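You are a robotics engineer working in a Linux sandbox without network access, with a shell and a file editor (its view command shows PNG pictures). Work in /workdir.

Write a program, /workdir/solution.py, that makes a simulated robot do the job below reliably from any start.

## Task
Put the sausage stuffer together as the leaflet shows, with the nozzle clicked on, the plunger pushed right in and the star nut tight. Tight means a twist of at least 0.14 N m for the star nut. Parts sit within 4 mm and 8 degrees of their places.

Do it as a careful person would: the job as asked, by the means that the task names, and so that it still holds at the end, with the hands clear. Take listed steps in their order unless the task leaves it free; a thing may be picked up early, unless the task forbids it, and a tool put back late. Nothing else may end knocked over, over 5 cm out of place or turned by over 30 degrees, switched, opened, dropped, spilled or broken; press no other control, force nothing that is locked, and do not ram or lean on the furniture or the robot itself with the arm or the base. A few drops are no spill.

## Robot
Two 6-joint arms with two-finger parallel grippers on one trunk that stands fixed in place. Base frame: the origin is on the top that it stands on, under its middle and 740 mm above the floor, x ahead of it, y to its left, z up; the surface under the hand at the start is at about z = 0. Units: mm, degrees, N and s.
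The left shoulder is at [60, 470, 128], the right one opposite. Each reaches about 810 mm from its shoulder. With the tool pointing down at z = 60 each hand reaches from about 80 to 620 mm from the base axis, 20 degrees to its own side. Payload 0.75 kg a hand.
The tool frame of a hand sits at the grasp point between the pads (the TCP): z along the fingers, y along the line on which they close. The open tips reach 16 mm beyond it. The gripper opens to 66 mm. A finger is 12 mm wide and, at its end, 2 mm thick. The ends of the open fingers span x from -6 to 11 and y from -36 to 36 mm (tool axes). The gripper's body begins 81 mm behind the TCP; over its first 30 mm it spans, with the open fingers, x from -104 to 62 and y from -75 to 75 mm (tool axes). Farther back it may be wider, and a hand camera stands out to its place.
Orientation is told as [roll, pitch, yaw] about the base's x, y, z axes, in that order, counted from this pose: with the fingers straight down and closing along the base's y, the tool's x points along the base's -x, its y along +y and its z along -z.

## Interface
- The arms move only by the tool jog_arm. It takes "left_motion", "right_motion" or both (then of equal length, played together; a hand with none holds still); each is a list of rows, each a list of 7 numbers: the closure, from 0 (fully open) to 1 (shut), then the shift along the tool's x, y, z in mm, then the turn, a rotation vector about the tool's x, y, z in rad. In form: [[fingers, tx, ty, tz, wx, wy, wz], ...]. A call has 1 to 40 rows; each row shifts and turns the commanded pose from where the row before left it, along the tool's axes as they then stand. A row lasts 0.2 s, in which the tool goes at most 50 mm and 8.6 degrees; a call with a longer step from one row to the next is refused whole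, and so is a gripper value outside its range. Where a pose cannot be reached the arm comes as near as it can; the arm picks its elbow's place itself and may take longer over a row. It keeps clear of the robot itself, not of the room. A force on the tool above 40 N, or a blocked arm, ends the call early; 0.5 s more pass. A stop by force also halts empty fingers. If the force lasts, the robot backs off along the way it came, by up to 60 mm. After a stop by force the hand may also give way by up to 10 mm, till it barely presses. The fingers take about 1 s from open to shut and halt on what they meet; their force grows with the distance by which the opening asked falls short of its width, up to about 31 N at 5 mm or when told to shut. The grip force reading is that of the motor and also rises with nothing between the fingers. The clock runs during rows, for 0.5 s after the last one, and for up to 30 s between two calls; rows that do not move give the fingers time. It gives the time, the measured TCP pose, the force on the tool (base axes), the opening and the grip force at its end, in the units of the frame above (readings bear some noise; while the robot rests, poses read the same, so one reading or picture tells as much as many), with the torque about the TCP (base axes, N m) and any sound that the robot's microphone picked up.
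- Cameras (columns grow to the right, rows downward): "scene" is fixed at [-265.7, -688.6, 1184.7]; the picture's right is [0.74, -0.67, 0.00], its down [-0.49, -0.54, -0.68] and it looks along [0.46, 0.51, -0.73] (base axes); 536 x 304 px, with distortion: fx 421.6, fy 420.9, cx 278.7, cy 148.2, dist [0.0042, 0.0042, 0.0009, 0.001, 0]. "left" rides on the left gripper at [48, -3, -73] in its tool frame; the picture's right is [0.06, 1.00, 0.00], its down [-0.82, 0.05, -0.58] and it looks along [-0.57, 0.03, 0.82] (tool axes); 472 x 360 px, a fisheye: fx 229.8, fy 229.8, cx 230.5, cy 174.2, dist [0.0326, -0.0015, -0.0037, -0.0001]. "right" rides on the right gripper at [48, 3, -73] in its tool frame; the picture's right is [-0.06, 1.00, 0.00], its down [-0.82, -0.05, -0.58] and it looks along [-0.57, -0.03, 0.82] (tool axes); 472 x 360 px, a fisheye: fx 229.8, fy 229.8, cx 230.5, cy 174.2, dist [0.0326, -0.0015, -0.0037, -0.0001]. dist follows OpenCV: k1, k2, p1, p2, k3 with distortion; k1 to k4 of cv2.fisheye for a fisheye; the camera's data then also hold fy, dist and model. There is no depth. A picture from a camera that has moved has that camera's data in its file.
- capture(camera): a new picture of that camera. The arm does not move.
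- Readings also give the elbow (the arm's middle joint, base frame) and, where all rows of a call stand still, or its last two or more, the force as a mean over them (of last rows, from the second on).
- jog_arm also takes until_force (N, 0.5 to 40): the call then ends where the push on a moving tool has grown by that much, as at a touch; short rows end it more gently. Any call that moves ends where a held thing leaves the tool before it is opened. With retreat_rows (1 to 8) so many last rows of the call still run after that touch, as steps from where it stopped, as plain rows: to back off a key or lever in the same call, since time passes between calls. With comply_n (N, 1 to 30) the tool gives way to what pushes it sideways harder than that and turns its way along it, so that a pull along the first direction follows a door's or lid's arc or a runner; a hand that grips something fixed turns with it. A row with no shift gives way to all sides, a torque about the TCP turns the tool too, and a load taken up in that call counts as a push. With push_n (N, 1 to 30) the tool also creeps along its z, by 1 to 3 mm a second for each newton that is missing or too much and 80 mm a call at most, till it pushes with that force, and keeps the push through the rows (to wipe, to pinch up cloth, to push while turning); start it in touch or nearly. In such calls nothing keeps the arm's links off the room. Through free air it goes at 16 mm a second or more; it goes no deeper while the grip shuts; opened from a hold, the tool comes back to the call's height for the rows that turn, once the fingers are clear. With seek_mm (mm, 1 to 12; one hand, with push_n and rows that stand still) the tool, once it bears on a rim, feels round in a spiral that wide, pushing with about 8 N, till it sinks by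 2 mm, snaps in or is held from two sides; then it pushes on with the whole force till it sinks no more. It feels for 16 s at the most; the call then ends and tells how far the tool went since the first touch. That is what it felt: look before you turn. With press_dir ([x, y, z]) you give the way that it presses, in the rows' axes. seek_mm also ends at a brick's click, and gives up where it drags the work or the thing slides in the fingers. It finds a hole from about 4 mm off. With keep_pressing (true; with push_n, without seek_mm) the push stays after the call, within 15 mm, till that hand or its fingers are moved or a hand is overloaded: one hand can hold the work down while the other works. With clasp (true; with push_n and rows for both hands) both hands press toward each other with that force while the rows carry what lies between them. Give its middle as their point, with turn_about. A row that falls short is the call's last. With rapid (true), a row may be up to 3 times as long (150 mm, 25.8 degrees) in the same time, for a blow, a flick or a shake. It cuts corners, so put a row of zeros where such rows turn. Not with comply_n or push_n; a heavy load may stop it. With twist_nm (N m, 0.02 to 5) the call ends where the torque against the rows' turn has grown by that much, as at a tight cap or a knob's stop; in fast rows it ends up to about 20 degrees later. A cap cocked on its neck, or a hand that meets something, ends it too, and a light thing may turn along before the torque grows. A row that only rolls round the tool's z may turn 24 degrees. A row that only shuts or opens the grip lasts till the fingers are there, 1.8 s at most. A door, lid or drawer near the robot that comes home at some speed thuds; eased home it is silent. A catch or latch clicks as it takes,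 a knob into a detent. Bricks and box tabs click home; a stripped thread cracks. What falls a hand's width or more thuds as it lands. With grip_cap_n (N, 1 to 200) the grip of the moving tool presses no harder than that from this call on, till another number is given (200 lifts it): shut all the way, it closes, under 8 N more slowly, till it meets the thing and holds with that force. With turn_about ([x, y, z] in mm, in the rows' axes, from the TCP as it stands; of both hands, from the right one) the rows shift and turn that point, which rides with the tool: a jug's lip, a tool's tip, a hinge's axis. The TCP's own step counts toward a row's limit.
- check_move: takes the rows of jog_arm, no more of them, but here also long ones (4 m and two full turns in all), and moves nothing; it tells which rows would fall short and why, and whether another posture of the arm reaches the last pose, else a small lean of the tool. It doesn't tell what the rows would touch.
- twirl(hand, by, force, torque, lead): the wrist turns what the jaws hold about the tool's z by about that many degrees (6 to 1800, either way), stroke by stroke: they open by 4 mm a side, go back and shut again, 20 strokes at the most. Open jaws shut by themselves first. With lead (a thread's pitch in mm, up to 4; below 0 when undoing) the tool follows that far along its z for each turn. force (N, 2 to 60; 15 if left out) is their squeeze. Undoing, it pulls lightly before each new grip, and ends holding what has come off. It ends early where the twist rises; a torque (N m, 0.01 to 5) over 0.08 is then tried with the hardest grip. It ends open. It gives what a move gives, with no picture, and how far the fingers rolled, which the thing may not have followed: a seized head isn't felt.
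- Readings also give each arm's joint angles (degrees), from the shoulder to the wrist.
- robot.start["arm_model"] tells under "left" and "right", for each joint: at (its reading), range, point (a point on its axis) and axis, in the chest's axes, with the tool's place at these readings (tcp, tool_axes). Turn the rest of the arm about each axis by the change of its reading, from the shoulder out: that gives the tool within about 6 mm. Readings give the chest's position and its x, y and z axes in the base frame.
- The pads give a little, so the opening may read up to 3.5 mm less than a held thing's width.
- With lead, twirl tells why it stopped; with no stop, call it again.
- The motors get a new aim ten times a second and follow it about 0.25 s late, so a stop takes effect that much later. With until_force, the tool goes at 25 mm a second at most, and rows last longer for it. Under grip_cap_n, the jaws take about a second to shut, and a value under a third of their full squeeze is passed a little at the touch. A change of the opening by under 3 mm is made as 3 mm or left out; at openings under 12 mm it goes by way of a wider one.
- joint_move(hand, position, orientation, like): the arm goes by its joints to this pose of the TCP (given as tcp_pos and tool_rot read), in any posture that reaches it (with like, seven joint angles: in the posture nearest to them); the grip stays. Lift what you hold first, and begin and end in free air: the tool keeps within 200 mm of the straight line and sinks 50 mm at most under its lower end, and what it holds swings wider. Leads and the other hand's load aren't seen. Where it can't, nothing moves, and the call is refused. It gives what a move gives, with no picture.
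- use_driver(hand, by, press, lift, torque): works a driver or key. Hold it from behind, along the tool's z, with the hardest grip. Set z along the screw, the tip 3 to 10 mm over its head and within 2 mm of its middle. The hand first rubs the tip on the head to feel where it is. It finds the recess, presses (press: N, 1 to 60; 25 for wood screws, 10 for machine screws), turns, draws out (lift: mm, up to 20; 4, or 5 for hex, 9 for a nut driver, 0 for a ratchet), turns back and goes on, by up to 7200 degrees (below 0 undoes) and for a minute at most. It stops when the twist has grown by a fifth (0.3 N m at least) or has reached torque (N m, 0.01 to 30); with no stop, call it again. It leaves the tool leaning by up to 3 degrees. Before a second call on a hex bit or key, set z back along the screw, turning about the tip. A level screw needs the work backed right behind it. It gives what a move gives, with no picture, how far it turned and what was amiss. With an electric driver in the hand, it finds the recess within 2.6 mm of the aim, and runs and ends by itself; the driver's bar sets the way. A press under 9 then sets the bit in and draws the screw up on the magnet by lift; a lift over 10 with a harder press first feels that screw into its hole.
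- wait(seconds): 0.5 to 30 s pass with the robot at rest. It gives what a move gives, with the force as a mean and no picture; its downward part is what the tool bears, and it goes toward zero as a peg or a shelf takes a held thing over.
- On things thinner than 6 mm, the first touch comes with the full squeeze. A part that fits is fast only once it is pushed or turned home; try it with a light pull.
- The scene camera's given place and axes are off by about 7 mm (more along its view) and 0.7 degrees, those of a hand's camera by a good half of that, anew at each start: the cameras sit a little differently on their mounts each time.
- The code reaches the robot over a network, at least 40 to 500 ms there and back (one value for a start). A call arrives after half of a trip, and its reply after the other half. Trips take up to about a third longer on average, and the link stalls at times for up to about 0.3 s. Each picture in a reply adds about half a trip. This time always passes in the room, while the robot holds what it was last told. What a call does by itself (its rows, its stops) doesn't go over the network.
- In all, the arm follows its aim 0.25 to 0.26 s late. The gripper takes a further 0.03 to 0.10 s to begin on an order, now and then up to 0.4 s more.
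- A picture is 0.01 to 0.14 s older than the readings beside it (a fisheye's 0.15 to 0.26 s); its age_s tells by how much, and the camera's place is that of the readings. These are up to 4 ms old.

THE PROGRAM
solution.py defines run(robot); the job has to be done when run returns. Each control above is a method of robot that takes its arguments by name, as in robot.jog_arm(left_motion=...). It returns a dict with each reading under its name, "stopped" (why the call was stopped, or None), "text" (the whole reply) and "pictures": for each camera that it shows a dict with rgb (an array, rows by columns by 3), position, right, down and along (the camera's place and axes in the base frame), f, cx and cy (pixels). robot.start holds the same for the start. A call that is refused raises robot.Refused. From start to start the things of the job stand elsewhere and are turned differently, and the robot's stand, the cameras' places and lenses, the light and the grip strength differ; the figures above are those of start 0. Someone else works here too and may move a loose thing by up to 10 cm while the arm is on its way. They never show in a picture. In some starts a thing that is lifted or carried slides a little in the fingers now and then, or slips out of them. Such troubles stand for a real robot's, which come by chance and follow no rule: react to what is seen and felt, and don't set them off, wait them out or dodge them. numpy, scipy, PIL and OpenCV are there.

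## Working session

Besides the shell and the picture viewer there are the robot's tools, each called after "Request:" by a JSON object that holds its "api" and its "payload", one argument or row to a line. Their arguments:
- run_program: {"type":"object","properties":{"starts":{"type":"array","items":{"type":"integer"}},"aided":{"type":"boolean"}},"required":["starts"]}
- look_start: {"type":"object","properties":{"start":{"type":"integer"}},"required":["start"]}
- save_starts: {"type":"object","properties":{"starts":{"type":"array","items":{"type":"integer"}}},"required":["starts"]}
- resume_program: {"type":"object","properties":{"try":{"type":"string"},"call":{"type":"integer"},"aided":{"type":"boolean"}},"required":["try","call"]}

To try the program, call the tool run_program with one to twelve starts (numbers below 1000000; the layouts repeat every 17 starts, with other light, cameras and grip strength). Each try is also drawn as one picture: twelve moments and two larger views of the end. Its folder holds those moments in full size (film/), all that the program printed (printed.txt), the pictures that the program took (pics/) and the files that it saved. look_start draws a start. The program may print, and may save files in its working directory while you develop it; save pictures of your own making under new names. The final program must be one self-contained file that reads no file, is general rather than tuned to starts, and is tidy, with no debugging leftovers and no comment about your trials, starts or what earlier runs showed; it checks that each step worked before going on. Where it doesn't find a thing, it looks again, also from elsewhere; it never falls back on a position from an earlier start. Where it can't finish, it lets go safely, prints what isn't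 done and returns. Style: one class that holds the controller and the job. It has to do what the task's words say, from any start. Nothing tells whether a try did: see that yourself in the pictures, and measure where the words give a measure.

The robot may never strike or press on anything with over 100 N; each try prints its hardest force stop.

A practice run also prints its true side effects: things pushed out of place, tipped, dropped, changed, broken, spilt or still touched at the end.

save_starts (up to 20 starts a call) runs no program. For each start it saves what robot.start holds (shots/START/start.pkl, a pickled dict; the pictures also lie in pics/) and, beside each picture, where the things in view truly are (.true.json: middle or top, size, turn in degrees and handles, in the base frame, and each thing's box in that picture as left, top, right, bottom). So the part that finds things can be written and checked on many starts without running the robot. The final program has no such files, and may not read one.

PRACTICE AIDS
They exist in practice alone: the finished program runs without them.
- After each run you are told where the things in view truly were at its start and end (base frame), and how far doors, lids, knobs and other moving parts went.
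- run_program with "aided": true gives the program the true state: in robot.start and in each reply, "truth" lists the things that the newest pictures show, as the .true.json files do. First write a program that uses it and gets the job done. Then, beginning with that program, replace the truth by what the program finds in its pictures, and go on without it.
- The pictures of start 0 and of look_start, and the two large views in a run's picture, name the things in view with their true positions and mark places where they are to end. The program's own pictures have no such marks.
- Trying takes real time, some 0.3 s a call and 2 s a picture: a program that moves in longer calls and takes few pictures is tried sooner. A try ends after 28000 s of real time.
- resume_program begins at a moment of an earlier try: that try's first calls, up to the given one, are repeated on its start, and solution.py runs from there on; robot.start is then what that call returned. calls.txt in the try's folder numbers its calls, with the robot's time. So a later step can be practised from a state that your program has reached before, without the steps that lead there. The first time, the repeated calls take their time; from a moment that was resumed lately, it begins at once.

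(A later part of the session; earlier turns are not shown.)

```bash
cd /workdir; sed -n 420,800p solution.py
```

```text
def fit(body, pose, views, hiders, prior, reaches=(4, 3, 2, 1.5, 1, 1, 1)):
    """Fits a shape's pose to its edges in the views, each of whose cameras may be off by its slack.

    `prior` is the covariance of the given pose in its own axes. The result has the pose, the share
    of the edges that were found (`support`), their `weight` and the pose's `information`.
    """
    start, own = pose, np.zeros((len(views), 6))
    for reach in reaches:
        information, pull, terms, found, total = np.zeros((6, 6)), np.zeros(6), [], 0.0, 1e-9
        for view, offset in zip(views, own):
            matrix, vector, weight, size = edge_terms(view, body, pose @ twist(offset), hiders, reach)
            carry = adjoint(inv(pose) @ view.pose)
            slack = carry @ view.slack @ carry.T
            give = np.linalg.inv(np.eye(6) + matrix @ slack)
            terms.append((slack, give @ matrix, give @ (vector + matrix @ offset)))
            information, pull, found, total = information + terms[-1][1], pull + terms[-1][2], found + weight, total + size
        stiffness = np.linalg.inv(prior)
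        step = np.linalg.solve(information + stiffness, pull - stiffness @ untwist(inv(start) @ pose))
        pose = pose @ twist(step)
        own = [slack @ (vector - matrix @ step) for slack, matrix, vector in terms]
    return Record(pose=pose, support=found / total, weight=found, information=(information + information.T) / 2)


def edge_maps(view):
    """For eight directions, how much of an edge runs across that direction near each pixel."""
    if view.edge_maps is None:
        right, down = (cv2.Sobel(view.colour * CHANNEL_WEIGHTS, -1, *order) / 4 for order in ((1, 0), (0, 1)))
        maps = np.array([strength(np.linalg.norm(right * np.cos(a) + down * np.sin(a), axis=2)) for a in np.arange(8) * np.pi / 8])
        maps = np.array([cv2.GaussianBlur(m, (0, 0), 1.2) for m in maps - 0.7 * np.roll(maps, 4, axis=0)])
        view.edge_maps = np.where(view.blocked, 0.15, maps)
    return view.edge_maps


def best_match(body, pose, views, hiders, doubt):
    """Of many poses scattered about the given one, with the covariance `doubt`, the one that matches best."""
    chance = np.random.default_rng(0)
    for scale in (1.2, 0.4):
        steps = np.r_[np.zeros((1, 6)), chance.multivariate_normal(np.zeros(6), doubt * scale ** 2, 1500, check_valid="ignore")]
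        trials = np.tile(np.eye(4), (len(steps), 1, 1))
        trials[:, :3, :3], trials[:, :3, 3] = Rotation.from_rotvec(steps[:, 3:]).as_matrix(), steps[:, :3]
        trials, scores = pose @ trials, np.zeros(len(steps))
        for view in views:
            seen, maps = seen_edges(view, body, pose, hiders), edge_maps(view)
            pick = slice(None, None, len(seen.points) // 250 + 1)
            into = inv(view.pose) @ trials
            pixels = project(view, seen.points[pick] @ into[:, :3, :3].transpose(0, 2, 1) + into[:, None, :3, 3])
            pixels = np.clip(np.round(pixels).astype(int), 0, np.array(maps.shape[:0:-1]) - 1)
            bins = np.round(np.arctan2(*seen.normals[pick].T[::-1]) * 8 / np.pi).astype(int) % 8
            scores += maps[bins, pixels[..., 1], pixels[..., 0]] @ seen.weights[pick] * pick.step
        pose = trials[np.argmax(scores)]
    return pose


def match(body, pose, views, hiders, doubt):
    """Finds a shape near a pose that is known only roughly."""
    fits = [fit(body, best_match(body, pose, views, hiders, doubt), views, hiders, doubt),
            fit(body, pose, views, hiders, doubt, (9, 7, 5, 4, 3, 2, 1.5, 1, 1, 1))]
    return max(fits, key=lambda result: result.weight * result.support)


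# ---------------------------------------------------------------- searching the table

BIRCH = np.float32([5.0, 0.13, -0.21])    # about the table's colour, before each camera's own cast
CELL = 3.0
TABLE = np.stack(np.meshgrid(np.arange(30, 721, CELL), np.arange(-600, 661, CELL)), axis=-1)

# For each thing, slices of its shape: the tone, the slice's height in the shape, and how much the
# same tone just outside the slice speaks against it.
LOOKS = {
    "base": (("board", 15, 1.0), ("red", 45, 0.0)),
    "leaflet": (("paper", 3, 1.0), ("paper", 60, 0.0)),
    "barrel": (("steel", 0, 1.0),),
    "nozzle": (("white", 0, 1.0),),
    "plunger": (("cream", 0, 1.0),),
    "lever": (("red", 0, 1.0), ("board", 3.5, 0.5)),
    "nut": (("black", 4, 1.5),),
}
# How far off a pose found by tones alone may be.
ROUGH = {
    "base": spread((6, 6, 12), (3, 3, 2)),
    "barrel": spread((16, 5, 5), (0.1, 1.5, 4)),
    "nozzle": spread(5, (0.1, 3, 4)),
    "plunger": spread((16, 4, 5), (3, 2, 3)),
    "lever": spread((20, 4, 5), (8, 2, 3)),
    "nut": spread(4, (1, 1, 20)),
}


def ramp(values, low, high):
    return np.clip((values - low) / (high - low), 0, 1)


def table_colour(view, usual, margins):
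    """The bare table's colour in a view, narrowed down from the usual one by these margins, and where it shows."""
    for margin in margins:
        bare = (abs(view.colour - usual)[..., 1:] < margin).all(2) & (view.blocked == 0) & (view.colour[..., 0] > 4.2)
        usual = np.median(view.colour[bare], axis=0) if bare.sum() > 500 else usual
    return usual, bare


def tones(view):
    """How well each pixel suits each material, judged against the bare table around it."""
    if view.tones is None:
        colour, (usual, bare) = view.colour, table_colour(view, view.table, [0.11])
        bare = (bare & (abs(colour - usual) < (0.4, 0.07, 0.07)).all(2)).astype(np.float32)[..., None]
        sums = cv2.GaussianBlur(np.dstack([bare * (colour - usual), bare]), (0, 0), 22)
        light, red, blue = (colour - usual - sums[..., :3] / (sums[..., 3:] + 0.03)).transpose(2, 0, 1)
        view.tones = {
            "red": ramp(red + blue, 0.35, 0.6),
            "board": ramp(red + 0.3 * blue, 0.08, 0.18) * ramp(-light, 0.1, 0.3),
            "white": ramp(light, 0.05, 0.25) * ramp(blue - red, 0.1, 0.22),
            "paper": ramp(light, -0.7, -0.4) * ramp(blue - red, 0.1, 0.22) * ramp(red, -0.3, -0.22),
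            "steel": ramp(blue - red - 0.3 * np.minimum(light, 0), 0.04, 0.14) * ramp(light, -2.2, -1.5) * ramp(-light, -0.4, -0.2),
            "cream": ramp(light - 1.5 * blue - red, 0.08, 0.25) * ramp(-red, -0.09, -0.04) * ramp(-blue, -0.12, -0.06),
            "black": ramp(-light, 0.7, 1.1) * ramp(-red, -0.3, -0.15),
            "wood": ramp(red + 0.3 * blue, 0.12, 0.2) * ramp(-red - blue, -0.45, -0.3),
            "table": ramp(-abs(red), -0.14, -0.08) * ramp(-abs(blue), -0.14, -0.08) * ramp(light, -0.7, -0.45),
        }
    return view.tones


def top_view(views, tone, height, hiders):
    """A tone as it lies in a level plane over the table; near views count the most."""
    points, total, weights = np.dstack([TABLE, np.full(TABLE.shape[:2], height)]), 0.0, 0.0
    for view in views:
        local = apply(inv(view.pose), points)
        pixels = project(view, local)
        weight = (sample(view.blocked, pixels, 1) == 0) * (300 / np.maximum(np.linalg.norm(local, axis=2), 250)) ** 4
        for body, pose in hiders:
            eye, corners = apply(inv(pose), view.pose[:3, 3]), np.concatenate(body.corners)
            behind = weight > 0.01
            behind[behind] = hidden(box(*zip(corners.min(0), corners.max(0))), eye, apply(inv(pose), points[behind]), 4.0)
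            weight[behind] *= ~hidden(body, eye, apply(inv(pose), points[behind]), 4.0)
        total, weights = total + weight * sample(tones(view)[tone].astype(np.float32), pixels), weights + weight
    return np.float32(total / (weights + 0.05))


def section(name, level):
    """A level slice of a thing on a square grid: the grid's points and their distances from the thing."""
    size = int(np.linalg.norm(np.concatenate(SHAPES[name].corners)[:, :2], axis=1).max() / CELL) + 6
    steps = np.arange(-size, size + 1) * CELL
    points = np.stack(np.meshgrid(steps, steps, level), axis=-1)[:, :, 0]
    return points, gap(SHAPES[name], points.reshape(-1, 3)).reshape(points.shape[:2])


def candidates(views, name, height, hiders, count):
    """The likeliest level poses of a thing at this height, by its tones, each with its score."""
    yaws = np.array({"nut": (0, 30), "leaflet": range(-108, -71, 3)}.get(name, range(0, 360, 6)))
    scores = 0.0
    for tone, level, against in LOOKS[name]:
        distance, plan = section(name, level)[1], top_view(views, tone, height + level, hiders)
        inside, halo = distance < -0.5, (distance > 5) & (distance < 14) & (cv2.dilate(np.uint8(distance < 0), np.ones((11, 11))) > 0)
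        kernel, middle = np.float32(inside / inside.sum() - against * halo / halo.sum()), (len(distance) // 2,) * 2
        scores = scores + np.array([cv2.filter2D(plan, -1, cv2.warpAffine(kernel, cv2.getRotationMatrix2D(middle, -yaw, 1), kernel.shape),
                                                 borderType=cv2.BORDER_CONSTANT) for yaw in yaws.tolist()]) / len(LOOKS[name])
    found = []
    while len(found) < count and scores.max() > 0.25:
        k, row, column = np.unravel_index(scores.argmax(), scores.shape)
        found.append((shift(*TABLE[row, column], height) @ turn(Z, yaws[k]), scores.max()))
        scores[abs((yaws - yaws[k] + 180) % 360 - 180) < 60, max(row - 12, 0):row + 13, max(column - 12, 0):column + 13] = 0
    return found


def likeness(name, pose, view, looks):
    """How much of a thing in this pose shows in these tones."""
    shares = []
    for tone, level, _ in looks:
        points, distance = section(name, level)
        pixels = project(view, apply(inv(view.pose) @ pose, points[distance < -0.5]))[None]
        free = sample(view.blocked, pixels, 1) == 0
        shares += [sample(tones(view)[tone].astype(np.float32), pixels)[free].mean()] if free.sum() > 5 else []
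    return np.mean(shares) if shares else 0.0


def recognise(name, pose, view, hiders, doubt):
    """Matches a thing to one view, whose pose is taken as right; `likeness` tells how well its tones suit."""
    view = Record(**{**vars(view), "slack": np.zeros((6, 6)), "edge_maps": edge_maps(view), "tones": tones(view)})
    if len(seen_edges(view, SHAPES[name], pose, hiders).points) < 10:
        return Record(pose=pose, support=0.0, weight=0.0, likeness=0.0)
    found = match(SHAPES[name], pose, [view], hiders, doubt)
    found.likeness = likeness(name, found.pose, view, LOOKS[name])
    return found


def search(name, heights, views, hiders):
    """The pose in which the views show a thing best, or None."""
    best, most = None, 0.0
    for height in heights:
        for pose, score in candidates(views, name, height, hiders, 4):
            view = max(views, key=lambda view: seen_edges(view, SHAPES[name], pose, hiders).weights.sum())
            found = recognise(name, pose, view, hiders, ROUGH[name])
            merit = found.weight * found.support * found.likeness * (found.support > 0.5)
            if name == "nut":    # it may lie on its side, where its tone tells more than its edges
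                merit = found.support + score - 1.07
            if merit > most and found.likeness > (0.55 if name == "lever" else 0.3) and found.weight > 10:
                best, most = found, merit
    return best


def search_aloft(name, views, hiders):
    """The best fit in several views of a thing that may lie on another or lean against it, or None."""
    def best(poses, roll):
        fits = [match(SHAPES[name], pose, views, hiders, ROUGH[name] + spread((0, 0, 8), (roll, 7, 0))) for pose in poses]
        for found in fits:
            found.likeness = np.mean([likeness(name, found.pose, view, LOOKS[name]) for view in views])
        return max(fits, key=lambda found: found.weight * found.support * found.likeness)

    levels = [pose for height in (30, 50, 70, 90) for pose, _ in candidates(views[:1], name, height, hiders, 2)]
    if not levels:
        return None
    pitched = best([pose @ turn(Y, pitch) for pose in levels for pitch in (-30, -15, 0, 15, 30)], 0).pose
    found = best([pitched @ turn(X, roll) for roll in (0, 35, -35)], 10)
    return found if found.support > 0.62 and found.likeness > 0.3 else None


def plunger_attitude(pose, views, hiders):
    """The plunger's fit in close views, rolled so that its pin is where it shows; the support is the pin's."""
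    fits = [match(SHAPES["plunger"], pose @ turn(X, roll), views, hiders, spread(4, (8, 1.5, 2))) for roll in (0, 22, -22)]
    pose = max(fits, key=lambda found: found.weight * found.support).pose
    pins = [(fit(PIN_SHAPE, pose @ turn(X, roll), views, hiders, spread(1.2, (4, 0.1, 0.1)), (3, 2, 1.5, 1.5)).support, roll)
            for roll in (0, 90, -90)]
    return Record(pose=pose @ turn(X, max(pins)[1]), support=max(pins)[0])


def lever_attitude(pose, views, hiders):
    """The lever's fit in close views from both sides: it may lean on its rest, or stand on its edge."""
    level, doubt = pose @ turn(X, -heading(pose[2, [2, 1]])), spread((5, 4, 5), (8, 2, 2))
    fits = [match(SHAPES["lever"], level @ turn(X, roll), views, hiders, doubt) for roll in (0, 25, -25, 55, -55, 85, -85)]
    return max(fits, key=lambda found: found.support)


def nut_attitude(pose, views, hiders):
    """The nut's fit in close views: upright, upside down, on its side, or leaning on its hub."""
    body, fits, outward = SHAPES["nut"], [], heading(pose[:3, 3] - SHOULDER[views[0].hand])
    for tilt, yaws in ((0, (-15, 15)), (180, (-10, 10)), (90, range(0, 360, 30)), (48, range(0, 360, 30))):
        height, carry = -apply(turn(X, tilt), body.skin)[:, 2].min(), adjoint(turn(X, -tilt))
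        doubt = carry @ spread((4, 4, 1.5), (5 if tilt == 48 else 1, 1, 12)) @ carry.T + spread(0, (0, 0, 12))
        for yaw in yaws:
            found = match(body, shift(*pose[:2, 3], height) @ turn(Z, outward + yaw) @ turn(X, tilt), views, hiders, doubt)
            fits.append((found.support * np.sqrt(found.weight) * np.exp(-((found.pose[2, 3] - height) / 10) ** 2), found))
    return max(fits, key=lambda entry: entry[0])[1]


def plan_at(plan, points):
    """Reads a top view at these points of the table."""
    return sample(plan, (np.atleast_2d(points)[None, :, :2] - TABLE[0, 0]) / CELL)[0]


# ---------------------------------------------------------------- the arms

SIDE = {"left": 1, "right": -1}
OTHER = {"left": "right", "right": "left"}
SHOULDER = {"left": np.array([60.0, 470, 128]), "right": np.array([60.0, -470, 128])}
LINKS = (((0, 0, 0), Z), ((0, 0, 0), Y), ((60, 0, 300), Y), ((0, 0, 200), Z), ((0, 0, 100), Y), ((0, 0, 199.7), Z))
JOINT_RANGE = np.array([[-60, -60, 22, -120, 12, -165], [79, 66, 143, 120, 122, 165]])
JOINT_PLAY = np.array([0.12, 0.55, 0.28, 0.12, 0.12, 0.12])    # how far friction holds a joint behind its aim
STIFFNESS = np.array([1300, 4500, 4500, 1000, 2700, 170])    # N mm for each degree behind the aim
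OPENING = 66.0
SWING = 40.0    # how far the hand turns to either side in a stroke on the nut
ATTEMPTS = 10
TIP = np.array([4.0, 0.0, 16.0])    # the middle of the fingers' ends, in tool axes
PADS = np.array([4.0, 0.0, 8.0])    # and where they press on a part
ASKEW = 15.0    # how far a part may swing about the pads before it is taken anew
# The calibration's numbers: each arm's joint offsets and camera mount, then the base's pose.
UNCALIBRATED = np.diag(np.r_[np.tile(np.r_[np.radians([1.5, 0.7, 0.8, 2.5, 2, 2]) ** 2, np.diag(spread(0.7, 0.35))], 2),
                             np.diag(spread((300, 300, 0.5), (0.1, 0.1, 30)))])
WOBBLE = spread(0.7, 0.2)    # what the calibration leaves unexplained in a camera's pose
LOOKOUTS = (("right", (220, -90)), ("right", (460, -270)), ("left", (470, 340)), ("left", (230, 400)), ("left", (180, 180)))
HAND_CAMERA = shift(48, 0, -73) @ turn(Y, -35)


def chain(hand, joints):
    """The tool's pose at these joint angles, and the twist (per rad) of each joint."""
    pose, twists = frame(origin=SHOULDER[hand]), []
    for (offset, axis), value in zip(LINKS, joints):
        axis = -SIDE[hand] * axis if axis[2] else axis
        pose = pose @ shift(*offset) @ turn(axis, value)
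        axis = pose[:3, :3] @ axis
        twists.append(np.r_[np.cross(pose[:3, 3], axis), axis])
    return pose, np.array(twists).T


def joints_for(hand, pose):
    """The joint angles, elbow up, that bring the tool to this pose or as near as they can."""
    upper, fore, crank = np.hypot(60, 300), 300.0, np.arctan2(60, 300)
    wrist = apply(pose, (0, 0, -199.7)) - SHOULDER[hand]
    bend = np.arccos(np.clip((wrist @ wrist - upper ** 2 - fore ** 2) / (2 * upper * fore), -1, 1))
    lean = np.arctan2(np.hypot(*wrist[:2]), wrist[2]) - np.arctan2(fore * np.sin(bend), upper + fore * np.cos(bend))
    waist = np.arctan2(wrist[1], wrist[0])
    rest = (turn(Z, np.degrees(waist)) @ turn(Y, np.degrees(lean + bend)))[:3, :3].T @ pose[:3, :3]
    sign = -SIDE[hand]
    return np.degrees([sign * waist, lean - crank, bend + crank, sign * np.arctan2(rest[1, 2], rest[0, 2]),
                       np.arccos(np.clip(rest[2, 2], -1, 1)), sign * np.arctan2(rest[2, 1], -rest[2, 0])])


def raised(hand, pose, height):
    """The pose lifted to at least this height, and drawn in as far as the arm's reach asks for."""
    inward, pose = unit((SHOULDER[hand] - pose[:3, 3]) * (1, 1, 0)), shift(z=max(0, height - pose[2, 3])) @ pose
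    for _ in range(40):
        joints = joints_for(hand, pose)
        if joints[2] > JOINT_RANGE[0, 2] + 2 and joints[4] < JOINT_RANGE[1, 4] - 2:
            break
        pose = shift(*5 * inward) @ pose
    return pose


def finger_shapes(tool, width):
    return [(FINGERS[side], tool @ shift(y=side * width / 2)) for side in (1, -1)]


def hand_shapes(tool, width):
    return finger_shapes(tool, width) + [(WRIST, tool)]


def upright(origin, yaw=0.0, lean=0.0):
    """A tool pose with the fingers down, facing `yaw`, and leaning them that way by `lean`."""
    return frame(origin=origin) @ turn(Z, yaw) @ turn(Y, 180 - lean)


def holding(spot, yaw, lean, depth):
    """The tool's pose on a part that it takes at this x, with the fingertips so far below the part's middle."""
    beyond = (depth - 4.5 * abs(np.sin(np.radians(lean)))) / np.cos(np.radians(lean))
    return upright((spot, 0, 0), yaw, lean) @ shift(-TIP[0], 0, beyond - TIP[2])


def swung(grip, degrees):
    """A held part's pose in tool axes, once it has swung about the pads."""
    return shift(*PADS) @ turn(Y, degrees) @ shift(*-PADS) @ grip


def looking_at(target, distance, yaw, slant, roll=0.0):
    """The tool pose whose camera sees the target from that far, `slant` off the vertical."""
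    return upright(target, yaw, slant) @ turn(Z, roll) @ shift(z=-distance) @ inv(HAND_CAMERA)


# ---------------------------------------------------------------- the controller and the job

class Setback(Exception):
    """Something went wrong that another attempt may mend."""


class Assembler:
    """Drives both arms, keeps track of the things on the table and does the job."""

    def __init__(self, robot):
        self.robot = robot
        self.reading = robot.start
        self.arms = {hand: Record(closure=0.0, lag=np.zeros(6), offsets=np.zeros(6), seats=[], mount=np.eye(4), bias=np.eye(4),
                                  table=None, load=None, grip=None, first_grip=None, source=None, touching=False, way_out=None)
                     for hand in SIDE}
        self.sightings = []
        self.doubt = UNCALIBRATED
        self.places = {}
        self.clicked = False
        self.wary = False    # after a setback, things get a closer look
        self.chance = np.random.default_rng(0)    # varies the viewpoints, so that a second search sees something new
        self.wood = np.zeros(TABLE.shape[:2], np.float32)

    # ------------------------------------------------------------ moving

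    def joints(self, hand):
        rotation = Rotation.from_euler("xyz", self.reading[hand + "_tool_rot"], degrees=True).as_matrix()
        return joints_for(hand, frame(rotation, self.reading[hand + "_tcp_pos"]) @ turn(Y, 180))

    def tool(self, hand):
        """Where the tool truly is, as far as the calibration knows."""
        arm = self.arms[hand]
        return arm.bias @ chain(hand, self.joints(hand) + arm.offsets)[0]

    def joints_at(self, hand, pose):
        """What the joints read when the tool truly is at this pose."""
        arm = self.arms[hand]
        return joints_for(hand, inv(arm.bias) @ pose) - arm.offsets

    def strain(self, hand, pose):
        """How ill a tool pose suits the arm: near a joint's limit or full stretch it moves less well."""
        joints = joints_for(hand, pose) - self.arms[hand].offsets
        room = min((joints - JOINT_RANGE[0]).min(), (JOINT_RANGE[1] - joints).min())
        return np.inf if room < 3 else (max(0, 12 - room) / 8) ** 2 + (max(0, 70 - joints[2]) / 22) ** 2
```

```bash
cd /workdir; sed -n 800,1150p solution.py
```

```text
        return np.inf if room < 3 else (max(0, 12 - room) / 8) ** 2 + (max(0, 70 - joints[2]) / 22) ** 2

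    def drive(self, hand, aims):
        """Aims the joints at each of these angles in turn, one row each."""
        arm, start = self.arms[hand], self.joints(hand)
        poses = [chain(hand, aim)[0] for aim in (start + arm.lag, *aims)]
        rows = [[arm.closure, *map(float, untwist(inv(first) @ second))] for first, second in zip(poses, poses[1:])]
        for first in range(0, len(rows), 40):
            self.reading = self.robot.jog_arm(**{hand + "_motion": rows[first:first + 40]})
            self.clicked = "heard: snap" in self.reading["text"] or self.clicked and "heard: pop" not in self.reading["text"]
            if self.reading["stopped"]:
                break
        stopped = self.reading["stopped"]
        if "out of reach" in self.reading["text"] and abs(aims[-1] - self.joints(hand)).max() > 4:
            stopped = f"the {hand} arm falls short"
        arm.lag = np.zeros(6) if stopped else aims[-1] - self.joints(hand)
        if stopped:
            raise Setback(stopped)
        if not arm.touching:    # in free air, any lag beyond the play is sag, which stays made up for
            arm.lag = np.clip(arm.lag, -JOINT_PLAY, JOINT_PLAY)

    def glide(self, hand, goal, straight=True, speed=30.0, point=(0, 0, 0)):
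        """One eased move at up to `speed` mm a row, with the friction taken up; a point of the tool goes straight."""
        arm, here, pivot = self.arms[hand], self.tool(hand), shift(*point)
        start, end = self.joints(hand), self.joints_at(hand, goal)

        def path(shares):
            if straight:
                return np.array([self.joints_at(hand, between(here @ pivot, goal @ pivot, share) @ inv(pivot)) for share in shares])
            return start + np.outer(shares, end - start)

        poses = [chain(hand, joints)[0] for joints in path(np.linspace(0, 1, 7))]
        steps = np.array([untwist(inv(first) @ second) for first, second in zip(poses, poses[1:])])
        rows = 9.5 * max(np.linalg.norm(steps[:, :3], axis=1).max() / speed,
                         np.linalg.norm(steps[:, 3:], axis=1).max() / np.radians(min(7.0, speed / 3)))
        aims = path(0.5 - 0.5 * np.cos(np.linspace(0, np.pi, int(rows) + 2)))
        lag, lags = arm.lag, []
        for step in np.diff(aims, axis=0):
            wanted = np.where(abs(step) > 0.03, np.sign(step) * JOINT_PLAY, np.clip(lag, -JOINT_PLAY, JOINT_PLAY))
            lag = lag + np.clip(wanted - lag, -1.5, 1.5)
            lags.append(lag)
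        self.drive(hand, aims[1:] + lags)

    def settle(self, hand, goal, point=(0, 0, 0), within=(1.0, 1.0), tries=10, spare=0.6):
        """Nudges the joints till a point of the tool is at its goal, within so many mm level and in height.

        The shoulder, which sticks the most, is left alone unless it is off by over `spare` degrees.
        """
        arm = self.arms[hand]
        for _ in range(tries):
            if not arm.touching and np.linalg.norm(self.reading[hand + "_force"]) > 22:
                raise Setback(f"the {hand} hand bears on something")
            here, joints = self.tool(hand), self.joints(hand)
            miss = apply(goal, point) - apply(here, point)
            twisted = untwist(goal @ inv(here))[3:]
            if np.hypot(*miss[:2]) < within[0] and abs(miss[2]) < within[1] and np.degrees(np.linalg.norm(twisted)) < 1.2:
                return True
            weights = np.r_[1, 1, within[0] / within[1], 60, 60, 60]
            effect = adjoint(shift(*-apply(here, point))) @ chain(hand, joints)[1] * weights[:, None]
            step = np.degrees(np.linalg.lstsq(effect, np.r_[miss, twisted] * weights, rcond=1e-4)[0])
            if abs(step[1]) < spare:
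                step = np.degrees(np.linalg.lstsq(effect * [1, 0, 1, 1, 1, 1], np.r_[miss, twisted] * weights, rcond=1e-4)[0])
            step = np.clip(step, -3, 3)
            lag = np.clip(arm.lag, -JOINT_PLAY, JOINT_PLAY)
            self.drive(hand, [joints + 0.85 * step + np.where(abs(step) > 0.04, 0.4 * lag + 0.6 * np.sign(step) * JOINT_PLAY, lag)])
        return False

    def press(self, hand, pose, point, force):
        """Aims the tool at a pose, and beyond it by as much as makes a point of it push with this force."""
        joints = self.joints_at(hand, pose)
        effect = adjoint(shift(*-apply(pose, point))) @ chain(hand, joints)[1]
        start, end = self.joints(hand) + self.arms[hand].lag, joints + force @ effect[:3] / STIFFNESS
        self.drive(hand, np.linspace(start, end, int(abs(end - start).max() / 0.7) + 3)[1:])

    def sink(self, hand, point, height, limit=6.0, sideways=(0, 0, 0)):
        """Lowers a point of the tool by the shoulder alone, which keeps it on an almost plumb line.

        Tells whether it got down to the height before it bore on something with about `limit` N.
        """
        arm, here = self.arms[hand], self.tool(hand)
        effect = adjoint(shift(*-apply(here, point))) @ chain(hand, self.joints(hand))[1]
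        aim = self.joints(hand) + sideways @ effect[:3] / STIFFNESS
        aim[1] = self.joints(hand)[1] + np.clip(arm.lag[1], 0, JOINT_PLAY[1])
        reach, arm.touching, free_lag = -effect[2, 1], True, JOINT_PLAY[1] + 0.7
        while apply(self.tool(hand), point)[2] > height + 0.3:
            before = self.joints(hand)[1]
            aim[1] += np.degrees(np.clip(apply(self.tool(hand), point)[2] - height, 1.5, 3) / reach)
            self.drive(hand, [aim])
            if self.joints(hand)[1] > before + 0.1:
                free_lag = min(free_lag, max(arm.lag[1], JOINT_PLAY[1]))
            if arm.lag[1] > free_lag + limit * reach / STIFFNESS[1]:
                return False
        return True

    def clearance(self, hand, pose, width, but=None, floor=REST_HEIGHT):
        """How far the hand at this pose, opened so wide, and its load stay from the floor, the things and the other hand.

        For a grip on the part `but`, neither that part counts nor the other hand, which will have made way.
        """
        arm, other = self.arms[hand], OTHER[hand]
        own = hand_shapes(pose, width) + ([(SHAPES[arm.load], pose @ arm.grip)] if arm.load else [])
        others = [*self.hiders(but), (TRUNK, np.eye(4))]
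        if but is None:
            others += [*self.loads(hand), *self.fingers_of(other), (WRIST, self.tool(other))]
        lowest = min(apply(place, np.concatenate(body.corners))[:, 2].min() for body, place in own)
        return min(lowest - floor, apart(own, others))

    def near(self, hand, pose, mm=8.0):
        step = untwist(inv(self.tool(hand)) @ pose)
        return np.linalg.norm(step[:3]) < mm and np.linalg.norm(step[3:]) < mm / 160

    def cross(self, hand, goal):
        """Goes to a pose in free air, over the top of whatever is in the way."""
        arm = self.arms[hand]
        arm.bias, arm.touching = np.eye(4), False
        here, width, routes = self.tool(hand), self.reading[hand + "_grip_width"], []
        for height in (0, 140, 180, 220, 260, 300):
            ends = [raised(hand, pose, height) for pose in (here, goal)]
            clear = min(self.clearance(hand, chain(hand, joints + arm.offsets)[0], width)
                        for joints in np.linspace(*[self.joints_at(hand, end) for end in ends], 14))
            routes.append((min(clear, 20) - height / 100, ends))
            if clear >= 20:
                break
        for stop, straight in zip((*max(routes, key=lambda route: route[0])[1], goal), (True, False, True)):
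            if not self.near(hand, stop):
                self.glide(hand, stop, straight, 25.0 if arm.load else 40.0)

    def park(self, hand):
        aside = upright((300, SIDE[hand] * 440, 260))
        if not self.near(hand, aside, 30):
            self.cross(hand, aside)

    def make_way(self, hand):
        """Parks the other hand, unless it is at work with a part."""
        if not self.arms[OTHER[hand]].load:
            self.park(OTHER[hand])

    def travel(self, hand, goal):
        self.make_way(hand)
        self.cross(hand, goal)

    # ------------------------------------------------------------ looking

    def hiders(self, but=None):
        """The things that stand in known places, as (shape, pose) pairs."""
        return [(SHAPES[name], pose) for name, pose in self.places.items() if name != but]

    def loads(self, but=None):
        """What the hands hold, as (shape, pose) pairs."""
        return [(SHAPES[arm.load], self.tool(hand) @ arm.grip) for hand, arm in self.arms.items() if arm.load and hand != but]

    def fingers_of(self, hand):
        return finger_shapes(self.tool(hand), self.reading[hand + "_grip_width"])

    def camera_model(self, view):
        """The camera's pose by the calibration, and how the calibration's numbers move it."""
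        arm = self.arms[view.hand]
        tool, twists = chain(view.hand, view.joints + arm.offsets)
        seat = twist(np.median(arm.seats, axis=0)) if arm.seats else np.eye(4)
        pose = tool @ inv(seat) @ view.on_hand @ arm.mount
        effect = np.zeros((6, 30))
        first = 0 if view.hand == "left" else 12
        effect[:, first:first + 12] = np.c_[adjoint(inv(pose)) @ twists, np.eye(6)]
        effect[:, 24:] = -adjoint(inv(pose) @ self.places.get("base", np.eye(4)))
        return pose, effect

    def calibrate(self):
        """Fits the joints' offsets, the cameras' mounts and the base's pose to all sightings of the base."""
        prior = np.linalg.inv(UNCALIBRATED)
        for round_ in range(4):
            base = self.places["base"]
            level = shift(*base[:2, 3], BASE_HEIGHT) @ turn(Z, heading(base[:, 0]))
            state = np.r_[np.concatenate([np.r_[np.radians(arm.offsets), untwist(arm.mount)] for arm in self.arms.values()]),
                          untwist(inv(level) @ base)]
            information, pull = prior.copy(), -prior @ state
            for view in self.sightings:
                pose, effect = self.camera_model(view)
                miss = untwist(inv(pose) @ base @ view.from_base)
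                weight = view.certainty / (1 + (round_ > 0) * miss @ view.certainty @ miss / 20)
                information, pull = information + effect.T @ weight @ effect, pull + effect.T @ weight @ miss
            step = np.linalg.solve(information, pull)
            for arm, part in zip(self.arms.values(), step[:24].reshape(2, 12)):
                arm.offsets, arm.mount = arm.offsets + np.degrees(part[:6]), arm.mount @ twist(part[6:])
            self.places["base"] = base @ twist(step[24:])
        self.doubt = np.linalg.inv(information)

    def snap(self, hand):
        """A picture from a hand at rest, with its camera's pose by the calibration.

        A hand's first pictures tell its camera's colour cast by the table, and how it is seated by the fingertips.
        """
        arm = self.arms[hand]
        self.reading, arm.bias = self.robot.wait(seconds=0.5), np.eye(4)
        view = make_view(self.robot.capture(camera=hand)["pictures"][hand])
        if arm.table is None:
            arm.table = table_colour(view, BIRCH, (0.25, 0.12, 0.08))[0]
        view.hand, view.joints, view.table = hand, self.joints(hand), arm.table
        view.on_hand = inv(chain(hand, view.joints)[0]) @ view.read
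        if len(arm.seats) < 7 and not arm.load:
            own = Record(**vars(view), pose=view.on_hand, slack=np.zeros((6, 6)))
            found = match(fingertips(self.reading[hand + "_grip_width"]), np.eye(4), [own], [], spread(4, 0.2))
            arm.seats += [untwist(found.pose)] * int(found.support > 0.7)
        view.pose, effect = self.camera_model(view)
        view.slack = effect @ self.doubt @ effect.T + WOBBLE
        for body, pose in self.fingers_of(hand) + self.fingers_of(OTHER[hand]) + [(GRIPPER_BODY, self.tool(OTHER[hand]))]:
            view.blocked |= cover(view, body, pose, 4)
        return view

    def sight_base(self, view, learn=True):
        """Corrects a view's pose by the base's edges in it, and tells whether they were found."""
        base, slack = self.places["base"], view.slack
        carry = adjoint(inv(base) @ view.pose)
        view.slack = np.zeros((6, 6))
        found = match(SHAPES["base"], base, [view], self.hiders("base") + self.loads(), carry @ slack @ carry.T * 2)
        view.slack = slack
        if found.support < 0.5 or found.weight < 40:
            return False
        information = carry.T @ found.information @ carry
        view.from_base = inv(found.pose) @ view.pose
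        view.certainty = np.linalg.inv(np.eye(6) + information @ WOBBLE) @ information
        view.slack = np.linalg.inv(information + np.linalg.inv(slack)) + spread(0.1, 0.03)
        if learn:
            self.sightings.append(Record(**{key: vars(view)[key] for key in ("hand", "joints", "on_hand", "from_base", "certainty")}))
            self.calibrate()
        view.pose = self.places["base"] @ view.from_base
        return True

    def aim_at(self, hand, target, distance, yaw=None, slant=30.0, roll=0.0):
        """Goes to the reachable, clear pose that comes nearest to the wanted view of a point."""
        self.make_way(hand)
        target = np.array(target, float)
        yaw = heading(target - SHOULDER[hand]) if yaw is None else yaw
        if self.wary:
            yaw, distance = yaw + self.chance.uniform(-12, 12), distance * self.chance.uniform(0.92, 1.08)
        options = sorted(itertools.product(range(-180, 180, 15), range(0, 71, 10), (1.0, 1.1, 1.2, 1.35, 1.5, 1.8)),
                         key=lambda o: abs(o[0]) / 40 + abs(o[1] - slant) / 20 + (o[2] - 1) * 5)
        wrist = inv(self.tool(OTHER[hand]))
        for swing, lean, farther in options:
            pose = looking_at(target, distance * farther, yaw + swing, lean, roll)
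            in_sight = not hidden(WRIST, (wrist @ pose @ HAND_CAMERA)[:3, 3], apply(wrist, [target]), 0.0)[0]
            if self.strain(hand, pose) < 4 and in_sight and self.clearance(hand, pose, OPENING) > 25:
                return self.cross(hand, pose)
        raise Setback("there is no way to look at a place")

    def look(self, hand, *aim, **more):
        """Goes to see a point (as for `aim_at`), and takes a picture."""
        self.aim_at(hand, *aim, **more)
        view = self.snap(hand)
        if "base" in self.places:
            self.sight_base(view)
        return view

    def find_base(self):
        """Finds the base and the leaflet, and calibrates each arm by looking at the base from many sides."""
        views = []
        for hand in SIDE:
            self.park(hand)
        for hand, spot, yaw in (("left", (430, 60), -25), ("right", (430, 0), 25), ("left", (450, 220), 0), ("right", (450, -160), 0)):
            view = self.look(hand, (*spot, 0), 370, yaw, 30)
            found = search("base", [BASE_HEIGHT], [view], [])
            if found and found.support > 0.6 and found.weight > 100:
                self.places["base"] = found.pose
                view.slack = WOBBLE
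                self.sight_base(view)
                break
        else:
            raise Setback("the base was not found")
        for hand in (hand, OTHER[hand]):
            for along, distance, swing, slant, roll in ((0, 330, 0, 40, 0), (40, 280, -45, 30, 0), (70, 240, 40, 35, 15), (90, 220, 0, 15, -20),
                                                        (60, 240, 10, 55, 20), (70, 220, -25, 45, -25), (50, 250, 60, 20, 0)):
                target = apply(self.places["base"], (-SIDE[hand] * along, -10, 40))
                view = self.look(hand, target, distance, heading(target - SHOULDER[hand]) + SIDE[hand] * (swing + 20), slant, roll)
                views += [view] * (slant >= 40)    # these show the leaflet
        for pose, _ in candidates(views, "leaflet", 0, self.hiders(), 3)[::-1]:
            if pose[0, 3] > self.places["base"][0, 3] + 80:    # it stands behind the base
                self.places["leaflet"] = pose

    def survey(self):
        """Looks over the table for all loose parts, so that the hands keep clear of them."""
        loose = [name for name in PARTS if name not in self.places or self.places[name][2, 3] < BORE_Z - 10]
        views = [self.look(hand, (*spot, 0), 330, slant=20) for hand, spot in LOOKOUTS]
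        self.places = {name: pose for name, pose in self.places.items() if name not in loose}
        for name in loose:
            found = search(name, PARTS[name].heights, views, self.hiders())
            if found:
                self.places[name] = found.pose

    def locate(self, name):
        """Searches the table for a part, first where it was last, till it shows in the middle of a picture."""
        hint, heights = self.places.pop(name, None), PARTS[name].heights
        lookouts = [(hand, spot + self.chance.uniform(-70, 70, 2)) for hand, spot in 2 * LOOKOUTS]
        if hint is not None:
            lookouts.sort(key=lambda lookout: np.linalg.norm(lookout[1] - hint[:2, 3]))
            heights += (hint[2, 3],) * int(hint[2, 3] > heights[-1] + 10)
        for count in range(2 * len(lookouts)):
            if hint is None and not lookouts:
                break
            hand, spot = lookouts.pop(0) if hint is None else ("left" if hint[1, 3] > 0 else "right", hint[:2, 3])
            way = np.r_[spot, 0] - SHOULDER[hand]
            if hint is not None and PARTS[name].sides == 1:    # a long part fits between the fingers lengthwise
                way = hint[:3, 0] * np.sign(hint[:3, 0] @ way)
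            swing, slant = min(count, 3) * self.chance.uniform(-10, 10), 15
            if hint is not None and name == "lever" and count > 1:    # on its edge it hardly shows from above
                swing, slant = self.chance.choice((-60, 60)), 40
            view = self.look(hand, (*spot, 0), 300, heading(way) + swing, slant)
            found = search(name, heights, [view], self.hiders())
            hint = found.pose if found else None
            if found and np.linalg.norm(hint[:2, 3] - spot) < 40:
                self.places[name], self.wood = hint, top_view([view], "wood", 4, [])
                return

    def locate_aloft(self, name, spot):
        """Searches about a spot from three sides, and tells whether the part lies raised on something there."""
        hand, target = "left" if spot[1] > 0 else "right", np.r_[spot[:2], 40]
        views = [self.look(hand, target, 270, heading(target - SHOULDER[hand]) + swing, slant)
                 for swing, slant in ((0, 10), (-50, 40), (50, 40))]
        found = search_aloft(name, views, self.hiders(name))
        if found:
            self.places[name] = found.pose
        return bool(found) and found.pose[2, 3] > PARTS[name].heights[-1] + 8

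    def orient(self, *hands):
        """Measures these hands against the base, and what they hold against them. Gives the views."""
        views = []
        for hand in hands:
            view = self.snap(hand)
            model = view.pose
            view.slack = view.slack + spread(1.5, 0.4)
            if self.sight_base(view, learn=False):
                self.arms[hand].bias = view.pose @ inv(model)
            views.append(view)
        if self.arms[hands[0]].load:
            self.gauge(hands[0], views)
        return views

    def measure(self, name, views, doubt):
        """Measures a part that stands near its known place, and tells whether it was there."""
        found = match(SHAPES[name], self.places[name], views, self.hiders(name) + self.loads(), doubt)
        if found.support > 0.5 and found.weight > 15:
            self.places[name] = found.pose
        return found.support > 0.5 and found.weight > 15

    # ------------------------------------------------------------ taking and holding

    def fingers(self, hand, width):
        """Opens or shuts the grip to this width."""
        arm = self.arms[hand]
        arm.closure = 1 - width / OPENING
        self.reading = self.robot.jog_arm(**{hand + "_motion": [[arm.closure, 0, 0, 0, 0, 0, 0]] * 3})

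    def holds(self, name, hand, goals=()):
```

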